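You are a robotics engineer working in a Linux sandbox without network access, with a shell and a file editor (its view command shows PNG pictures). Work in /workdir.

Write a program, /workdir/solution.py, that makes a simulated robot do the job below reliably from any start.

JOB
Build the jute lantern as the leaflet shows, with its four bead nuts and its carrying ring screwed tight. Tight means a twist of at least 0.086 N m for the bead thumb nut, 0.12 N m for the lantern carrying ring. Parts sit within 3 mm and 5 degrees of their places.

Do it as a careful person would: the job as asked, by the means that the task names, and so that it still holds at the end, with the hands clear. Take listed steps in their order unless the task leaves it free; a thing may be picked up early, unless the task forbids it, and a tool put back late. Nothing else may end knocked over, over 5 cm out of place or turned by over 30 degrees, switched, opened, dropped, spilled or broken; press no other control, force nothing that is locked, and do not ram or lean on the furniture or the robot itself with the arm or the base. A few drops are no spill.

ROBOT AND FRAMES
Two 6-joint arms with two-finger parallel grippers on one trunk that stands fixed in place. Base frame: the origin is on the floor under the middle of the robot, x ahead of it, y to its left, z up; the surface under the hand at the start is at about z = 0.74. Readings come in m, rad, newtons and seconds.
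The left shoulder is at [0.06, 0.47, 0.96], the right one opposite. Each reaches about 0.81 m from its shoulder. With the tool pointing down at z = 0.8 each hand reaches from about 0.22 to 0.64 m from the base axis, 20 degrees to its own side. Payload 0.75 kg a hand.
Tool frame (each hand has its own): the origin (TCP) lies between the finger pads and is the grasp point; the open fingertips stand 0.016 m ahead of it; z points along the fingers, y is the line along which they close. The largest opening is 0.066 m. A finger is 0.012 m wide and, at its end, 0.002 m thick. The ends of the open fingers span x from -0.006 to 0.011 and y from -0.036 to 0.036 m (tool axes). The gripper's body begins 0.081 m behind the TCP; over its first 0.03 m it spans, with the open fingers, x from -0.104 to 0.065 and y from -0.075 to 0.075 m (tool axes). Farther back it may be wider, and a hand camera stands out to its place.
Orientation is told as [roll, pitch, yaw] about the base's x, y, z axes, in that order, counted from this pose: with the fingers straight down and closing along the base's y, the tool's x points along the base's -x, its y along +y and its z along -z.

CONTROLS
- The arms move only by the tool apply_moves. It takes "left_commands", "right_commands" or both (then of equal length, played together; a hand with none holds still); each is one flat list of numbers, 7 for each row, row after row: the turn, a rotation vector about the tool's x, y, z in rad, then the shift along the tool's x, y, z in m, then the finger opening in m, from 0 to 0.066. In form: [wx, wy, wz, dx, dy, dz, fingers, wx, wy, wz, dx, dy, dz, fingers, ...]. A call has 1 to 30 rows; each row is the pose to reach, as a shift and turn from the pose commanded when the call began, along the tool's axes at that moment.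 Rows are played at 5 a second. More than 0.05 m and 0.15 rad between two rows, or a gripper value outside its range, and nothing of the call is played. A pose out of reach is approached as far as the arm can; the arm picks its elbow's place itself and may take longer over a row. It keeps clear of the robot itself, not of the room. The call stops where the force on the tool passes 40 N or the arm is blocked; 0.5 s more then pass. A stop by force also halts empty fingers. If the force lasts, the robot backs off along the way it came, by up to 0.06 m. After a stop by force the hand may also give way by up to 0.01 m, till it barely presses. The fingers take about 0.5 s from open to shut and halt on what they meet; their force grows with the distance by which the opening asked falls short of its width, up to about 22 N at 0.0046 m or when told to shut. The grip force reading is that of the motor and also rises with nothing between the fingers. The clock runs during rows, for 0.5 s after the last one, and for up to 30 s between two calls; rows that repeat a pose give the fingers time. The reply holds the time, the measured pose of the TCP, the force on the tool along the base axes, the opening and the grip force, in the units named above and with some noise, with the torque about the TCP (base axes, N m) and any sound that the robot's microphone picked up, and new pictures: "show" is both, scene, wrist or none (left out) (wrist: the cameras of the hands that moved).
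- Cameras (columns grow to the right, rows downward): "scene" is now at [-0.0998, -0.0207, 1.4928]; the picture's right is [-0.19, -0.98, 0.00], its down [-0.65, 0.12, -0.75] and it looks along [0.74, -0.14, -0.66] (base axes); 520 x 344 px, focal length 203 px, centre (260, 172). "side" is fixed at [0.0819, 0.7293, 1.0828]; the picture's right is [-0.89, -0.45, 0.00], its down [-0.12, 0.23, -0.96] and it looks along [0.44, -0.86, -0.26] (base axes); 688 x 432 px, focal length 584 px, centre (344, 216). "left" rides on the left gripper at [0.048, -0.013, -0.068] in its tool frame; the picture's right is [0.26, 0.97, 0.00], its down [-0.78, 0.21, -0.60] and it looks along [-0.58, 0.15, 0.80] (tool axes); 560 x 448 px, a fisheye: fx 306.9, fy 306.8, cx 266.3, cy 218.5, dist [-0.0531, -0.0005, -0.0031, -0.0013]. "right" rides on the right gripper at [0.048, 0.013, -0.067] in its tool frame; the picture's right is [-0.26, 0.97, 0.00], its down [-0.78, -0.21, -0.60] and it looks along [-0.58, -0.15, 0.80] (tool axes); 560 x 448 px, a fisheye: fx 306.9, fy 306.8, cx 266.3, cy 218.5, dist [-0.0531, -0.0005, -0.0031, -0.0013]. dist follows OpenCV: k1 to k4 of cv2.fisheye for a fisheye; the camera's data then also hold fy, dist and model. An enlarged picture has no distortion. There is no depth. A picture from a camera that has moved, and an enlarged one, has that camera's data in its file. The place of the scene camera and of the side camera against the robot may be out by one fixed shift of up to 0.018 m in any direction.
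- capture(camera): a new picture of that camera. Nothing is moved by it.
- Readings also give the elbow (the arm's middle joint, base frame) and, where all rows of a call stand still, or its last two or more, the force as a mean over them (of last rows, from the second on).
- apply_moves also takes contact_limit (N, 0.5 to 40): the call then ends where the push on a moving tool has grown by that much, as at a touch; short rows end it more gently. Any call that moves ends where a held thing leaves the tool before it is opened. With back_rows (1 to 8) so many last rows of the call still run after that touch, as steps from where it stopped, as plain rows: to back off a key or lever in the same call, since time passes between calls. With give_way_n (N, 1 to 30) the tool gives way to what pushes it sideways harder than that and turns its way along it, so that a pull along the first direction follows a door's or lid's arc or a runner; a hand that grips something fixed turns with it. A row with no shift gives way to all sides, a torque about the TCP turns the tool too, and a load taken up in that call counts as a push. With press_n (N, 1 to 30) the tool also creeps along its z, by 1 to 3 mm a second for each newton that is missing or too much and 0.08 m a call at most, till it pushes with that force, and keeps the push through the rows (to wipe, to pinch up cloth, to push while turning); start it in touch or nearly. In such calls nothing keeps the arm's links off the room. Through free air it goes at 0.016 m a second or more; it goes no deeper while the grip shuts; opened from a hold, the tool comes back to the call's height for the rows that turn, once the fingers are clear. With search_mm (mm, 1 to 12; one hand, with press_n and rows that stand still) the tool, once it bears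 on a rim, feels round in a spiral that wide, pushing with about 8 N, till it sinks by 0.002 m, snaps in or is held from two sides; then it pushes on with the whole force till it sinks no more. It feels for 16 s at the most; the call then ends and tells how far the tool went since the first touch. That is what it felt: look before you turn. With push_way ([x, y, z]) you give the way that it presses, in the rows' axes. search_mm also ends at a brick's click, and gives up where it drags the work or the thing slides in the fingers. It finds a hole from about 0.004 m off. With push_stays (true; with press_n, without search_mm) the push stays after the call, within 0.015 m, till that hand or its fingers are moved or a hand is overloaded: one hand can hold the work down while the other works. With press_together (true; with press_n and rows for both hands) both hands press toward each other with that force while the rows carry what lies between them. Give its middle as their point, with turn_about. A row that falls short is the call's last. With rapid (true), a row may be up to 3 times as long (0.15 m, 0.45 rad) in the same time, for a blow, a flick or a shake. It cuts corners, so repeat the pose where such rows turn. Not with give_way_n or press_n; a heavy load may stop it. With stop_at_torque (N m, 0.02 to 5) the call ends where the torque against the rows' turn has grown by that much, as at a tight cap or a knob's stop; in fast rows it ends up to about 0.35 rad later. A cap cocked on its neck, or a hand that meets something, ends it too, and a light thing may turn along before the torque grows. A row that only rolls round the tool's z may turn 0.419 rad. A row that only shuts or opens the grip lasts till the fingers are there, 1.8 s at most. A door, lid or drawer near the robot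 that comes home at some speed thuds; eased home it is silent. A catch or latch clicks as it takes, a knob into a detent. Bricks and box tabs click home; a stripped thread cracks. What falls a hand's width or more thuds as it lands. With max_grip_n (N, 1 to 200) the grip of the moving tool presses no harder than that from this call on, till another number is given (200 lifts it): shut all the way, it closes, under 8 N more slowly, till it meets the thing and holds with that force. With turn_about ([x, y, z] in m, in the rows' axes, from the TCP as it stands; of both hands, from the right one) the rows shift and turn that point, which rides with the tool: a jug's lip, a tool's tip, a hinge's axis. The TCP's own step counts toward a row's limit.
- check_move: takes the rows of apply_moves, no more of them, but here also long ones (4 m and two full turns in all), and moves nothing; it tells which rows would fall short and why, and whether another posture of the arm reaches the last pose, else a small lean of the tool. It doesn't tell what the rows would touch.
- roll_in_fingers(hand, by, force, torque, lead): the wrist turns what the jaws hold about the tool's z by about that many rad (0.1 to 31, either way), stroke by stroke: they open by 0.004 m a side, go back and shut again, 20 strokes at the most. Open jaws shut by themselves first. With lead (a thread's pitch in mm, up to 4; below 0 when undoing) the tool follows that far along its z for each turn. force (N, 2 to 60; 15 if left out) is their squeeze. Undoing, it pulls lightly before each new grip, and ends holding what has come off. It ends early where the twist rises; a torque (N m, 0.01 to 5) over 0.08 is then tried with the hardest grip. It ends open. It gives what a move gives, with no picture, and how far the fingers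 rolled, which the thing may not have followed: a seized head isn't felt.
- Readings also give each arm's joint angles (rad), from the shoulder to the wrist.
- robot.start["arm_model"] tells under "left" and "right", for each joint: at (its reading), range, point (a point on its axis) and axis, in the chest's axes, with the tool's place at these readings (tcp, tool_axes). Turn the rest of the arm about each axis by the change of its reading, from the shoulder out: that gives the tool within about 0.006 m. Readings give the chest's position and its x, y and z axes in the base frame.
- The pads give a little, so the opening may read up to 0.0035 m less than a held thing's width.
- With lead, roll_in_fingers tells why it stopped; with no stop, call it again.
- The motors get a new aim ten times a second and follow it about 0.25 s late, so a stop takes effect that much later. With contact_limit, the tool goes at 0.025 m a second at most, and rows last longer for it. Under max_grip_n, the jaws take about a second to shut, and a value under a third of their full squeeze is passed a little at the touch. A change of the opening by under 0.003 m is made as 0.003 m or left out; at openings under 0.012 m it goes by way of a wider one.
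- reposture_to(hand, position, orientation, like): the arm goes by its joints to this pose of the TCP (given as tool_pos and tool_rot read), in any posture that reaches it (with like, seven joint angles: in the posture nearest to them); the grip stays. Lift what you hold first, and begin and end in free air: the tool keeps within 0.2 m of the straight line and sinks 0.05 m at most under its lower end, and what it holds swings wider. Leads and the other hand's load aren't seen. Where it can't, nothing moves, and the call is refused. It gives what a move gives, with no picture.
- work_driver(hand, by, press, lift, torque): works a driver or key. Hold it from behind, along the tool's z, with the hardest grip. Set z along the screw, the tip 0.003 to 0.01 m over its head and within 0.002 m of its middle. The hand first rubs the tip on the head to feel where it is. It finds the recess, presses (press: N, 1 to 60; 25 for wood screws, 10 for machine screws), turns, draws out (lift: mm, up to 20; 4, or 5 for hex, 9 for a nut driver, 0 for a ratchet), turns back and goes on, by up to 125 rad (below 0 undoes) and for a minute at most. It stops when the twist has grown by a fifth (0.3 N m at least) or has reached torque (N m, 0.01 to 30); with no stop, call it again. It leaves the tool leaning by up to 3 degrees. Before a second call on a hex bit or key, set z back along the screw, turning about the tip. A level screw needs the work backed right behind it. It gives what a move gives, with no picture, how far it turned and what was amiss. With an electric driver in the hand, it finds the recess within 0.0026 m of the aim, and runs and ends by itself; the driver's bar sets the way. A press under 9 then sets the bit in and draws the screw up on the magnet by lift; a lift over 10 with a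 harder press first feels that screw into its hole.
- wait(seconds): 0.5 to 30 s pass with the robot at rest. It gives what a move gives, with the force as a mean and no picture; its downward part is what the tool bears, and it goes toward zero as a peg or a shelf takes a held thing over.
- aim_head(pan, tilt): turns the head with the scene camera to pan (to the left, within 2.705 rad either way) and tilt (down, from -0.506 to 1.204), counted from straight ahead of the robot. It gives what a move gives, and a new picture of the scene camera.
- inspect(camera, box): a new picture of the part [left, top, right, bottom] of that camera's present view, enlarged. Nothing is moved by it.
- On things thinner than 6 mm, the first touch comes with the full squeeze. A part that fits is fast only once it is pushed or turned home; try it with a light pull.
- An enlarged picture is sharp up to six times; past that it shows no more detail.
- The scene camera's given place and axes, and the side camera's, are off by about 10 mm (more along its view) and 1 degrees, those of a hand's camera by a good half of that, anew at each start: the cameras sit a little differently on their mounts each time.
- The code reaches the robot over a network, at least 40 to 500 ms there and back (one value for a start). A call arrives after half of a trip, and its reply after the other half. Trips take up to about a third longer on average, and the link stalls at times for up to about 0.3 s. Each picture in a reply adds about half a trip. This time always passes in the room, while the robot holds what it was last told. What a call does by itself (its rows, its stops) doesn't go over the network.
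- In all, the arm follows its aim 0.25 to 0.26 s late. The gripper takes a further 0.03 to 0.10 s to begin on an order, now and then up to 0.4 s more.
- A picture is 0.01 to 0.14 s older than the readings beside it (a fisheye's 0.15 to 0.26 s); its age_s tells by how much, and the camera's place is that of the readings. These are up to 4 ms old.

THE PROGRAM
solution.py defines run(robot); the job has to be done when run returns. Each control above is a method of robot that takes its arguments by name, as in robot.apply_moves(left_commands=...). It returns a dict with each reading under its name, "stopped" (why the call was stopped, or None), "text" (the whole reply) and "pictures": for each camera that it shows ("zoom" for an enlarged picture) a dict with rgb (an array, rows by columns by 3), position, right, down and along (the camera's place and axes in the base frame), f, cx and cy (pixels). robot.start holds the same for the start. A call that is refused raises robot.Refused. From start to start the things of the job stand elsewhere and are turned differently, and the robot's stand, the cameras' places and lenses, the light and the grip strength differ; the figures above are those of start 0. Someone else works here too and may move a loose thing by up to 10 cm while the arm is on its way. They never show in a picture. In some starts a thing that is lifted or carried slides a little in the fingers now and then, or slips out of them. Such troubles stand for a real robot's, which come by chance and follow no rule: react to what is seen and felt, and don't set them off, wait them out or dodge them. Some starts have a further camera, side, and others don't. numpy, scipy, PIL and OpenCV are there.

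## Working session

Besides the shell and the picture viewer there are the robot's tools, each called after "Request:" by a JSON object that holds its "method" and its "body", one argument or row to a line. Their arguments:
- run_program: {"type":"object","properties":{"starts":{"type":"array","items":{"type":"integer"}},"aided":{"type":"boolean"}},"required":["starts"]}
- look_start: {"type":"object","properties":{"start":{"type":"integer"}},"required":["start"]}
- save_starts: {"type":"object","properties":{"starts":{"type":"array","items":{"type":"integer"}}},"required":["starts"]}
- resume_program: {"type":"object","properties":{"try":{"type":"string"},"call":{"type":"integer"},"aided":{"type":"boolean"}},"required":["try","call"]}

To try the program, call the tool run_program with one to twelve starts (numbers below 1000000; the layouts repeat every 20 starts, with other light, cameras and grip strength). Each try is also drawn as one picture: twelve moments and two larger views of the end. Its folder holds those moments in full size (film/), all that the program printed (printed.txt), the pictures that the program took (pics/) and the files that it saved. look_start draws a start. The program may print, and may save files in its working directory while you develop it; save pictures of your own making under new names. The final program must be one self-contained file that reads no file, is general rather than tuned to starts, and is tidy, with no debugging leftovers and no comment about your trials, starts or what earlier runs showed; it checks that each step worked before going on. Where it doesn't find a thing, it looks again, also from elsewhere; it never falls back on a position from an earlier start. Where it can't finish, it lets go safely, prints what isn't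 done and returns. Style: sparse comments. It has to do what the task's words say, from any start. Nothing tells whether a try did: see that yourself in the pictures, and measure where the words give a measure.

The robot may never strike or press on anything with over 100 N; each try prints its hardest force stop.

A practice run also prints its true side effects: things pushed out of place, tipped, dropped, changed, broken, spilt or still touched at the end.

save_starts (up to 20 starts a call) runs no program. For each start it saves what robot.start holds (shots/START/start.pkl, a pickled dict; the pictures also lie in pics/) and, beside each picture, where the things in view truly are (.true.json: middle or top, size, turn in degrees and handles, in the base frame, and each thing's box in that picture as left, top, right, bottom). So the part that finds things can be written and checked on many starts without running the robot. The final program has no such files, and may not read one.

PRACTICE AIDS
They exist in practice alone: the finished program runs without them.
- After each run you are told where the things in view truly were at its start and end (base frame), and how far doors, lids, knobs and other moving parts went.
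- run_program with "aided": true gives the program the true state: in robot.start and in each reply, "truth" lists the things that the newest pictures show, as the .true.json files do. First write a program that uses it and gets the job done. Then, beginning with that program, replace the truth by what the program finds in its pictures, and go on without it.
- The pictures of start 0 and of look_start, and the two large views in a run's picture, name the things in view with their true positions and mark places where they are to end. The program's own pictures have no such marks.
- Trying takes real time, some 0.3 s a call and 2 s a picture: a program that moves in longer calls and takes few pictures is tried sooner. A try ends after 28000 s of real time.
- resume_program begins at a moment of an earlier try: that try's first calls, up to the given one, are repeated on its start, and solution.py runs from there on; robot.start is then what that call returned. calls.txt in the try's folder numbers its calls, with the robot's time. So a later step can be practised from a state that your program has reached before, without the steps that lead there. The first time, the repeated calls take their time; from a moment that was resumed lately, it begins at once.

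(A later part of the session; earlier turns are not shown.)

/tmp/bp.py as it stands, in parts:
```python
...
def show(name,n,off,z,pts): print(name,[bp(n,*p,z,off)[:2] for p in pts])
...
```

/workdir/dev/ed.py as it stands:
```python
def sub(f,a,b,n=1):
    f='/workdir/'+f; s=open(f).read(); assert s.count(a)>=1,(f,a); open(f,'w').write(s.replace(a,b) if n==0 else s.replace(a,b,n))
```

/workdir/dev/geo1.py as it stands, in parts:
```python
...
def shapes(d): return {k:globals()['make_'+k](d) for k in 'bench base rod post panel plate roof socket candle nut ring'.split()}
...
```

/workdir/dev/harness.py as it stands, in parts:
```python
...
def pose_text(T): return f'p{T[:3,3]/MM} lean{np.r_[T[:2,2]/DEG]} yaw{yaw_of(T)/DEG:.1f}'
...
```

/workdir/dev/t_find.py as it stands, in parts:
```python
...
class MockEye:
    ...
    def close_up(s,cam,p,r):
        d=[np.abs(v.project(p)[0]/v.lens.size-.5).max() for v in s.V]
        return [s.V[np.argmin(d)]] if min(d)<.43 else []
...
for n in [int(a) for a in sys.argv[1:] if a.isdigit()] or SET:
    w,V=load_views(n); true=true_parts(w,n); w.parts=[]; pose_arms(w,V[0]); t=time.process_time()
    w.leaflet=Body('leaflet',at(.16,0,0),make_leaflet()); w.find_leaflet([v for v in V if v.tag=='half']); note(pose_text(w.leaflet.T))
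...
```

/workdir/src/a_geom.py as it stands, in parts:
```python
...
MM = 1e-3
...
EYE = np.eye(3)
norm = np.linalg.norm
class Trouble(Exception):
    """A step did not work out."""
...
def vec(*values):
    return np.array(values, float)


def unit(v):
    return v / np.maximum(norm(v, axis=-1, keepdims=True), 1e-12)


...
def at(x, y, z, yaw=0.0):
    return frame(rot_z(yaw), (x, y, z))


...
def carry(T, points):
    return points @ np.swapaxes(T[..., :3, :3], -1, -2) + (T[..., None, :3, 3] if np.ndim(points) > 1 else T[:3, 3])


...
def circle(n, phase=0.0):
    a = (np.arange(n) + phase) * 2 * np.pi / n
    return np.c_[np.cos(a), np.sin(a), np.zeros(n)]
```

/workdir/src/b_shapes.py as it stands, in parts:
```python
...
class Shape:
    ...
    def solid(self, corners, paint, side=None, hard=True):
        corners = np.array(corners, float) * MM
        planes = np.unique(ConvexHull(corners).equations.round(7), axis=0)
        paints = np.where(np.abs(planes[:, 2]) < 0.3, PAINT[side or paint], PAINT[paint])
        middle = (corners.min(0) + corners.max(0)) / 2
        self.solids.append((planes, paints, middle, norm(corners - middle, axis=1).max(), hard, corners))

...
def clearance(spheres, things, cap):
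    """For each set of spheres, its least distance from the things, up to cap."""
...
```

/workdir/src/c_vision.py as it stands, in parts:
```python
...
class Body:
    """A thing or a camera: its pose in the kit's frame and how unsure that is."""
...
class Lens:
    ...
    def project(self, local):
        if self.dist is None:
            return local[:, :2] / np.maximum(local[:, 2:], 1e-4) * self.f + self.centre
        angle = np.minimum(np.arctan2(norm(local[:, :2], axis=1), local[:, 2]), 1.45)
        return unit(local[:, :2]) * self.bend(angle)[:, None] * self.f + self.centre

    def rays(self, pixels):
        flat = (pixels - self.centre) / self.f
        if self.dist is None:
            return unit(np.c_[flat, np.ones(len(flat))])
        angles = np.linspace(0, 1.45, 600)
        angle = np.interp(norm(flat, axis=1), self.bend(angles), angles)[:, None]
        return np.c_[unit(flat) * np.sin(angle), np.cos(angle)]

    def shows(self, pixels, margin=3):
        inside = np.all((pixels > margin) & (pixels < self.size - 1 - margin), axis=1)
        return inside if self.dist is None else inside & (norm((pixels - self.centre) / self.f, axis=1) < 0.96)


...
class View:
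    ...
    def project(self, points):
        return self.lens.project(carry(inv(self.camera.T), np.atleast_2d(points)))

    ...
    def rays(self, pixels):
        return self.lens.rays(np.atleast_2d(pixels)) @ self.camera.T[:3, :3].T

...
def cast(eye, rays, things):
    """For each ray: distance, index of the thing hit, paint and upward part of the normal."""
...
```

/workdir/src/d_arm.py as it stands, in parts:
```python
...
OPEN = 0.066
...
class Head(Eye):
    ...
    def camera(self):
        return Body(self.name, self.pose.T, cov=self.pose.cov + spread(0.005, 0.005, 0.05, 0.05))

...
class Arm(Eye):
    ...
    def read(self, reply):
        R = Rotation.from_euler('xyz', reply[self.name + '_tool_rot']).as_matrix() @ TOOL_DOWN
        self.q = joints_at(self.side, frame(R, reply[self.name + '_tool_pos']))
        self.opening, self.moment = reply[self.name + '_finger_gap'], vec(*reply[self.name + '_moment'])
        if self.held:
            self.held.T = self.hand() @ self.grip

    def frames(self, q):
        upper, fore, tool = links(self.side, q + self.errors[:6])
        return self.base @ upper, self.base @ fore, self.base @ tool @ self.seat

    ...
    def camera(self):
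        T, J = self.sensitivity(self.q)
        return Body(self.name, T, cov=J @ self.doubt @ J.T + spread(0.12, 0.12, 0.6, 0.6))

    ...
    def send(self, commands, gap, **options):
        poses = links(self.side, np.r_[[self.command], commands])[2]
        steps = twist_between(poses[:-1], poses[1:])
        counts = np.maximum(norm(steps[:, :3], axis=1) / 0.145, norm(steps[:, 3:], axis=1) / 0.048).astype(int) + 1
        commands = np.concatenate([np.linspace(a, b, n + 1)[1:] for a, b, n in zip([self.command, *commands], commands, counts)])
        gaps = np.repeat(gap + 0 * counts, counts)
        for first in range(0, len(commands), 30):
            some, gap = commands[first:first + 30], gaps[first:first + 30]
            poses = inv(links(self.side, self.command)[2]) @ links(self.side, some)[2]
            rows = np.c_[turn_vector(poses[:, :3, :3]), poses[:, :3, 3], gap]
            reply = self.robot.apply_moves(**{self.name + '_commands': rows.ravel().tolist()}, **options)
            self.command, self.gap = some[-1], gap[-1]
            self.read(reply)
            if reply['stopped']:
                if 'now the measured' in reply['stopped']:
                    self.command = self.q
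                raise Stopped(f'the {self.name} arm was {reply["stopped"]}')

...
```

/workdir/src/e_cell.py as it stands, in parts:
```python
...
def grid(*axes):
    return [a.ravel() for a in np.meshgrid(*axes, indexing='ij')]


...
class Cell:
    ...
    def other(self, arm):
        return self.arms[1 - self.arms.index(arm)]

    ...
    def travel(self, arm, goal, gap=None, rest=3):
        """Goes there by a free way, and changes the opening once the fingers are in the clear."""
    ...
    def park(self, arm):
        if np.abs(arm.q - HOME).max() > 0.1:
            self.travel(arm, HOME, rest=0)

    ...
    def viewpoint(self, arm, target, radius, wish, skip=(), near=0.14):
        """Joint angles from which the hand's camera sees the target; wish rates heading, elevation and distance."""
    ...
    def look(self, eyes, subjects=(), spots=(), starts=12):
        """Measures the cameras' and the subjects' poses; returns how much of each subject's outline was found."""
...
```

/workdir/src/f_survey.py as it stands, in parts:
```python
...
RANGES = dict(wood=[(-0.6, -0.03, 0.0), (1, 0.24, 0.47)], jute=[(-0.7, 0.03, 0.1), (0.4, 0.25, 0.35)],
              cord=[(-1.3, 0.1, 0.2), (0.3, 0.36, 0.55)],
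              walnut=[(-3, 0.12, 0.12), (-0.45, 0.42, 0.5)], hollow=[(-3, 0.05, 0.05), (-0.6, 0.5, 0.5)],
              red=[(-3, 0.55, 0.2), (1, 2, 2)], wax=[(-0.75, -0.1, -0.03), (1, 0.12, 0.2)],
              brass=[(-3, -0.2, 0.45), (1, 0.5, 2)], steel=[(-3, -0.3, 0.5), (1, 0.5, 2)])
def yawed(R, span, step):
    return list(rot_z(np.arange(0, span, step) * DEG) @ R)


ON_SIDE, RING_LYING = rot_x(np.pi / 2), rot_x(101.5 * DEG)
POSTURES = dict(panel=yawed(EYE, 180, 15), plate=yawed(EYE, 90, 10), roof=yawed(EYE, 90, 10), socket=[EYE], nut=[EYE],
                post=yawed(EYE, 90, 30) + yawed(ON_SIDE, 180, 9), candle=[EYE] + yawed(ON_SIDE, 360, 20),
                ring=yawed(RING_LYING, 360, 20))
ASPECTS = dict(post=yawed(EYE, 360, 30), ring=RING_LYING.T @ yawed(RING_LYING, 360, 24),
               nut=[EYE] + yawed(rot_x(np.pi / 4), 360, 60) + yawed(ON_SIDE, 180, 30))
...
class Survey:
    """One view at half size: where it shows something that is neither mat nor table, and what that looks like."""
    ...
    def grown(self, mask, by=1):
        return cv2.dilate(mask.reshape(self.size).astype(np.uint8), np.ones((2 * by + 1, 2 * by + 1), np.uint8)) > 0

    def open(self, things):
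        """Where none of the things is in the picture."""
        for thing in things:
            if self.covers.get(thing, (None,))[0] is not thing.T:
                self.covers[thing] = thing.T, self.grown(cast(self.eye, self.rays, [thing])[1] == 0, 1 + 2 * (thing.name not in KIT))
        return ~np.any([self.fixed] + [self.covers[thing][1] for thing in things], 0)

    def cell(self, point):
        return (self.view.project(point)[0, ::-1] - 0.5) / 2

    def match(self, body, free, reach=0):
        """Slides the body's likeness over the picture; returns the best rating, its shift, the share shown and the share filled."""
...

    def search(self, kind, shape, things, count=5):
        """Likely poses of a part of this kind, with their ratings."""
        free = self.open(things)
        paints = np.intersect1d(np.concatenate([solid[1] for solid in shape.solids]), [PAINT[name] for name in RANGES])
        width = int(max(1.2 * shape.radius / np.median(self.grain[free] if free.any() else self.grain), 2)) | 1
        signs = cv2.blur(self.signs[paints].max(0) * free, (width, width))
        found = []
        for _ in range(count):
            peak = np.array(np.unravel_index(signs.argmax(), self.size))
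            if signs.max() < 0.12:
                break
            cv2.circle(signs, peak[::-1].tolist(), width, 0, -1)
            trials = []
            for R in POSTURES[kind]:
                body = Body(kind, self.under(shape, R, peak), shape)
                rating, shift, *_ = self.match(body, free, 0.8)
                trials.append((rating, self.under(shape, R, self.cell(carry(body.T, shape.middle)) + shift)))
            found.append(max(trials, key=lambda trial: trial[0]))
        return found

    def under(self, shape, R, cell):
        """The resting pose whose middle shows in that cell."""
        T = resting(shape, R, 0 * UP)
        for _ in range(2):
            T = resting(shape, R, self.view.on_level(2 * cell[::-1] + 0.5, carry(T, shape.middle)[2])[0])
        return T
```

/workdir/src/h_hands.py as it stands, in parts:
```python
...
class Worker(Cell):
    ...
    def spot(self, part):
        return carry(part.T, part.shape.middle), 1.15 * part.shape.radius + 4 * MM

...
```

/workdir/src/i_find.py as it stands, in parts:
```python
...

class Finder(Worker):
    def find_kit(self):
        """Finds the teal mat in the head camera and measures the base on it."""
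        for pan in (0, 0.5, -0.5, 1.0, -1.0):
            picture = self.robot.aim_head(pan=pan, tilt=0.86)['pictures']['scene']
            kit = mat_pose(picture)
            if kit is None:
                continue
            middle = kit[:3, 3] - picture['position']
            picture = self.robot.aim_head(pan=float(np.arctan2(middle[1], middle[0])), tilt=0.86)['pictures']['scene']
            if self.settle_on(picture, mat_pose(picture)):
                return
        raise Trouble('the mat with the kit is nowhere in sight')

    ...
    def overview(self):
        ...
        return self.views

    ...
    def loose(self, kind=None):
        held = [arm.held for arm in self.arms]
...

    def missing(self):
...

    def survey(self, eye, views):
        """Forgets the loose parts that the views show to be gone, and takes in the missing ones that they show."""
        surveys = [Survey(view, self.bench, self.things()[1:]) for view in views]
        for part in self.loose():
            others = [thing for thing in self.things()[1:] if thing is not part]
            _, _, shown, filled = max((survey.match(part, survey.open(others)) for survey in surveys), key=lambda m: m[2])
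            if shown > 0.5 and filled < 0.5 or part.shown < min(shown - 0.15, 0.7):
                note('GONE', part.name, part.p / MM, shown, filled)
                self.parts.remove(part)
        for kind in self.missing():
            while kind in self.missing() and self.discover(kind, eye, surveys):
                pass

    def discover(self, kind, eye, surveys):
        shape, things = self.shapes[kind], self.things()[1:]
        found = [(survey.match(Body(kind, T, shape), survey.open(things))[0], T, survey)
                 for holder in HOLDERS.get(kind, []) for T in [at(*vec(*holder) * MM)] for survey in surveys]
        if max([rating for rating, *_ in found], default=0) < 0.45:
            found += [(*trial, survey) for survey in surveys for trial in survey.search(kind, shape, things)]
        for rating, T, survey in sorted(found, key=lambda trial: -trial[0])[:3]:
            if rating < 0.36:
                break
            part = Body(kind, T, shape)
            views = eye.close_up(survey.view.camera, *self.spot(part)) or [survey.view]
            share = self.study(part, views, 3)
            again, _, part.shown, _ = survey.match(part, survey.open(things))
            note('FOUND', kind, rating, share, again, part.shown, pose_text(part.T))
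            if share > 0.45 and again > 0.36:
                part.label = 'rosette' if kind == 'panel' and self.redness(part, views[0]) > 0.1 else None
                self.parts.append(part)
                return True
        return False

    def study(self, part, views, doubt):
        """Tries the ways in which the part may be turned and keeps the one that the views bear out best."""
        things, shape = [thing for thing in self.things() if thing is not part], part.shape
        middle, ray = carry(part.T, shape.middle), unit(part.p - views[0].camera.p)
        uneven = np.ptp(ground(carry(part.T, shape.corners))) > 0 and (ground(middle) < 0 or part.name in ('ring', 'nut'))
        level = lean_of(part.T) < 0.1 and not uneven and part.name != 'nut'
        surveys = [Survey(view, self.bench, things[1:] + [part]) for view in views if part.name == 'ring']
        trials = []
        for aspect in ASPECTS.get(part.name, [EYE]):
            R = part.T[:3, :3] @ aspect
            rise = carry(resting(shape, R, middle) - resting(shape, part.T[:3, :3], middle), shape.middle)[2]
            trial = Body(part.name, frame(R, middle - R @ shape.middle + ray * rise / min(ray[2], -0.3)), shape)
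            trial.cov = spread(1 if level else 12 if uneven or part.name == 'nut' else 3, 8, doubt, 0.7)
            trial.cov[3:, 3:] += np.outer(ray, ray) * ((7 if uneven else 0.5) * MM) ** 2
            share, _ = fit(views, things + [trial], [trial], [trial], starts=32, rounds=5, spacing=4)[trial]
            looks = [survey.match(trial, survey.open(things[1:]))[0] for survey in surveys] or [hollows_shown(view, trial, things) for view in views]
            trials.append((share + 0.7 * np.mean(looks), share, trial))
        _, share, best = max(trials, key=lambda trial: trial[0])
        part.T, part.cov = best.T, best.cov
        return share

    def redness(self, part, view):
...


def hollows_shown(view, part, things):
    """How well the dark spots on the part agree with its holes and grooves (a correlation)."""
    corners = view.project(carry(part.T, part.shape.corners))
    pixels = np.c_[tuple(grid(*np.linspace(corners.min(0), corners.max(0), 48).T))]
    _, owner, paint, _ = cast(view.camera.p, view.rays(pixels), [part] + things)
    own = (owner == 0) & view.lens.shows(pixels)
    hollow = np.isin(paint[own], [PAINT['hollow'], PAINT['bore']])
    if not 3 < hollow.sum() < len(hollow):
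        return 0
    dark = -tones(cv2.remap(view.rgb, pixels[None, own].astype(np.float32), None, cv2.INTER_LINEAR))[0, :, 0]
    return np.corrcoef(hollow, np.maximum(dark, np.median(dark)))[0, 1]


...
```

```bash
cd /workdir && cat > /tmp/e.py <<'EOF'
exec(open('/workdir/dev/ed.py').read())
f='src/f_survey.py'
s=open(f).read(); a=s.index("    def search("); b=s.index("    def under(")
s=s[:a]+'''    def bare(self, points, things):
        """Which of the points show as plain mat or table."""
        plain = ~self.grown(~self.open(things) | (self.thing > 0.5))
        row, column = np.clip(self.view.project(points)[:, ::-1] / 2, 0, np.subtract(self.size, 1)).astype(int).T
        return plain[row, column]

    def search(self, kind, shape, things):
        """For each likely spot, the best rated pose that a part of this kind has there in each posture."""
        free = self.open(things)
        paints = np.intersect1d(np.concatenate([solid[1] for solid in shape.solids]), [PAINT[name] for name in RANGES])
        width = int(max(1.2 * shape.radius / np.median(self.grain[free] if free.any() else self.grain), 2)) | 1
        signs = cv2.blur(self.signs[paints].max(0) * free, (width, width))
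        for _ in range(5):
            if signs.max() < 0.12:
                break
            peak = np.array(np.unravel_index(signs.argmax(), self.size))
            cv2.circle(signs, peak[::-1].tolist(), width, 0, -1)
            yield [max((self.tried(Body(kind, self.under(shape, R, peak), shape), free) for R in posture), key=first)
                   for posture in POSTURES[kind]]

    def tried(self, body, free):
        rating, shift, *_ = self.match(body, free, 0.8)
        return rating, self.under(body.shape, body.T[:3, :3], self.cell(carry(body.T, body.shape.middle)) + shift)

'''+s[b:]
a=s.index("POSTURES = "); b=s.index("ASPECTS = ")
s=s[:a]+'''POSTURES = dict(panel=[yawed(EYE, 180, 15)], plate=[yawed(EYE, 90, 10)], roof=[yawed(EYE, 90, 10)], socket=[[EYE]], nut=[[EYE]],
                post=[yawed(EYE, 90, 30), yawed(ON_SIDE, 180, 9)], candle=[[EYE], yawed(ON_SIDE, 360, 20)],
                ring=[yawed(RING_LYING, 360, 20)])
'''+s[b:]
open(f,'w').write(s)
sub('src/a_geom.py',"""def unit(v):""","""def first(items):
    return items[0]


def unit(v):""")
sub('src/d_arm.py',"""        for first in range(0, len(commands), 30):
            some, gap = commands[first:first + 30], gaps[first:first + 30]""","""        for row in range(0, len(commands), 30):
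            some, gap = commands[row:row + 30], gaps[row:row + 30]""")
f='src/i_find.py'
s=open(f).read(); a=s.index("    def survey("); b=s.index("    def study(")
s=s[:a]+'''    def survey(self, eye, views):
        """Forgets the loose parts that the views show gone or show better, and takes in the missing ones that they show."""
        self.surveys = [Survey(view, self.bench, self.things()[1:]) for view in views]
        for part in self.loose():
            others = [thing for thing in self.things()[1:] if thing is not part]
            shown, filled = max(survey.match(part, survey.open(others))[2:] for survey in self.surveys)
            if shown > 0.5 and (filled < 0.5 or part.shown < min(shown - 0.1, 0.7)):
                note('GONE', part.name, part.p / MM, shown, filled)
                self.forget(part)
        for kind in self.missing():
            while kind in self.missing() and self.discover(kind, eye):
                pass

    def forget(self, part):
        self.parts.remove(part)
        self.last_seen[part.name] = part.p

    def discover(self, kind, eye):
        shape, things = self.shapes[kind], self.things()[1:]
        spots = [([(survey.match(Body(kind, T, shape), survey.open(things))[0], T)], survey)
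                 for holder in HOLDERS.get(kind, []) for T in [at(*vec(*holder) * MM)] for survey in self.surveys]
        if max([poses[0][0] for poses, _ in spots], default=0) < 0.45:
            spots += [(poses, survey) for survey in self.surveys for poses in survey.search(kind, shape, things)]
        least = 0.45 if kind == 'ring' else 0.36
        for poses, survey in sorted(spots, key=lambda spot: -max(map(first, spot[0])))[:3]:
            trials = [Body(kind, T, shape) for rating, T in poses if rating > max(least, 0.7 * max(map(first, poses)))]
            if not trials:
                break
            views = eye.close_up(survey.view.camera, *self.spot(trials[0])) or [survey.view]
            share, part = max([(self.study(trial, views, 3), trial) for trial in trials], key=first)
            rating, _, part.shown, _ = survey.match(part, survey.open(things))
            note('FOUND', kind, share, rating, part.shown, pose_text(part.T))
            if share > 0.45 and rating > least:
                if kind == 'panel':
                    part.label = 'rosette' if self.redness(part, views[0]) > 0.1 else 'lattice'
                self.parts.append(part)
                return True
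        return False

    def peer(self, point, radius, skip=()):
        """Surveys the surroundings of the point from above with a hand's camera; returns the enlarged views."""
        for arm in sorted(self.arms, key=lambda arm: norm(arm.frames(HOME)[0][:3, 3] - point)):
            self.park(self.other(arm))
            q = self.viewpoint(arm, point, radius, lambda heading, rise, far: 2 * (rise - 1.15) ** 2 + 3 * far, skip, near=0.19)
            if q is not None:
                self.travel(arm, q, OPEN)
                self.look([arm, self.head], spots=[(point, 1.6 * radius)])
                self.survey(arm, self.views[:1])
                return self.views[1:]
        return []

    def hunt(self, wanted):
        """Looks into what the head camera cannot see, until wanted() is true."""
        points = np.c_[tuple(grid(np.arange(-0.21, 0.22, 0.02), np.arange(-0.48, 0.49, 0.02), [0.01]))]
        unseen = clearance(np.c_[points, 0 * points[:, 0]][:, None], self.things()[1:], 0.02) > 0.01
        off_mat = norm(points - np.clip(points, (-0.19, -0.39, 0), (0.13, 0.39, 1)), axis=1)
        hope = np.exp(-off_mat / 0.04) + sum(2 * np.exp(-norm(points - p, axis=1) / 0.07) for p in self.last_seen.values())
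        nearby = np.exp(-np.sum((points[:, None] - points) ** 2, -1) / 0.04 ** 2)
        for arm in self.arms:
            self.park(arm)
        self.survey(self.head, self.overview())
        for _ in range(14):
            for survey in self.surveys:
                unseen &= ~survey.bare(points, self.things()[1:])
            if wanted() or not unseen.any():
                break
            k = np.argmax(nearby @ (unseen * hope) * unseen)
            unseen &= nearby[k] < 0.5
            note('HUNT', points[k] / MM, self.missing())
            self.peer(points[k], 0.03)

    def examine(self, part):
        """Finds the part anew from close by, and returns it as two cameras see it."""
        middle, part.shown = carry(part.T, part.shape.middle), 0
        views = self.peer(middle, part.shape.radius, [part])
        for part in self.loose(part.name):
            if norm(carry(part.T, part.shape.middle) - middle) < max(part.shape.radius, 0.015):
                if views:
                    self.study(part, views, 3)
                note('EXAMINED', part.name, pose_text(part.T))
                return part
        raise Trouble(f'the {part.name} is not where it was')

'''+s[b:]
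s=s.replace('''class Finder(Worker):
''','''class Finder(Worker):
    def __init__(self, robot):
        super().__init__(robot)
        self.surveys, self.last_seen = [], {}

''')
s=s.replace("key=lambda trial: trial[0]","key=first").replace("corners.max(0), 48)","corners.max(0), 80)")
s=s.replace("""    _, owner, paint, _ = cast(view.camera.p, view.rays(pixels), [part] + things)
    own = (owner == 0) & view.lens.shows(pixels)
""","""    _, owner, paint, rise = cast(view.camera.p, view.rays(pixels), [part] + things)
    own = (owner == 0) & view.lens.shows(pixels) & ((rise > 0.7) | (part.name != 'post'))
""")
open(f,'w').write(s)
sub('dev/t_find.py',"w.parts=[];","w.parts=[]; w.last_seen={};")
EOF
python3 /tmp/e.py; python3 dev/t_find.py | cut -c1-220
```

```text
41 11.8s missing [] nut[-197.  307.    1.] d2.7 l2 y0; ring[-136. -376.   11.] lean115 postyaw [180, 90, -179, 91]
    examined ring 2 0.71 ring[-140. -374.   16.] lean115
    postyaw [180, 90, 180, 91]
45 7.5s missing ['nut'] ring[ -61. -354.   12.] lean104 postyaw [179, 90, 180, 91]
    examined ring 2 0.76 ring[ -63. -352.   15.] lean105
    postyaw [180, 90, 180, 91]
    STILL ['nut']
46 9.4s missing ['nut'] ring[-186. -288.   11.] lean101 postyaw [180, 90, -178, 91]
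    view 10 gone [] new ['nut'] 
    examined ring 2 0.79 ring[-188. -287.   14.] lean101
    postyaw [180, 90, -180, 91]
47 10.2s missing ['socket'] candle[ 152. -275.   -9.] d6.8 l18 y0; ring[-146. -288.   14.] lean102 postyaw [180, 90, 179, 90]
    view 12 gone [] new ['socket'] 
    examined candle 2 0.29 candle[ 149. -274.   -8.] d4.3 l17 y0
    postyaw [180, 90, 180, 90]
48 7.5s missing [] nut[-198.  -66.    1.] d2.9 l3 y0; ring[ -74. -408.   10.] lean91 postyaw [180, 90, -178, 92]
    examined ring 2 0.72 ring[ -69. -411.    4.] lean90
    postyaw [180, 90, -180, 92]
49 9.3s missing ['ring'] socket[-92. 398.  -5.] d3.4 l0 y0 postyaw [179, 90, -179, 91]
    postyaw [180, 89, -180, 91]
    STILL ['ring']
51 6.9s missing [] ring[ 101. -423.    5.] lean102 postyaw [179, 90, 178, 91]
    view 6 gone ['ring'] new ['ring'] ring[ 128. -436.    1.] lean88
    examined nut 2 0.76 nut[-186.   57.    9.] d2.7 l6 y0
    examined ring 1 0.75 ring[ 128. -436.    0.] lean88
    postyaw [-180, 90, -180, 91]
53 9.7s missing ['nut'] socket[-104.  389.   -3.] d3.6 l1 y0; ring[ -70. -278.   14.] lean102 postyaw [179, 90, -180, 91]
    view 0 gone [] new ['nut'] 
    examined ring 2 0.71 ring[ -71. -278.   14.] lean102
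    postyaw [180, 90, 180, 91]
54 8.7s missing ['socket', 'ring'] nut[-198. -287.    0.] d3.4 l2 y0 postyaw [180, 90, -178, 91]
    view 4 gone [] new ['ring'] ring[  39. -359.   14.] lean102
    view 14 gone [] new ['socket'] socket[131. 310.  -4.] d5.5 l1 y0
    examined ring 1 0.76 ring[  39. -359.   13.] lean102
    postyaw [180, 90, 180, 91]
55 11.2s missing [] ring[-114. -394.   13.] lean98 postyaw [180, 89, -180, 91]
    examined ring 2 0.69 ring[-112. -392.   14.] lean109
    postyaw [180, 90, 180, 91]
```

```bash
cd /workdir; ls; wc -l src/*.py dev/*.py
```

```text
dev
pics
runs
shots
solution.py
src
start0
tools
   143 src/a_geom.py
   365 src/b_shapes.py
   266 src/c_vision.py
   222 src/d_arm.py
   163 src/e_cell.py
   146 src/f_survey.py
   115 src/g_grips.py
   198 src/h_hands.py
   199 src/i_find.py
   115 src/j_job.py
    50 dev/bundle.py
    33 dev/data.py
     2 dev/ed.py
    38 dev/err1.py
    28 dev/err2.py
    38 dev/err3.py
    43 dev/exp_screw.py
    43 dev/fing.py
    14 dev/fr.py
    28 dev/fr2.py
    17 dev/fr3.py
    36 dev/geo1.py
    15 dev/geo2.py
    17 dev/geo3.py
    14 dev/geo4.py
    88 dev/harness.py
    72 dev/k0.py
     7 dev/leaf.py
    24 dev/lib.py
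    41 dev/plan1.py
    17 dev/plan2.py
    49 dev/t_find.py
     9 dev/t_kit.py
    34 dev/t_ring.py
     4 dev/t_show.py
     9 dev/t_sv.py
    21 dev/t_tone.py
  2723 total
```

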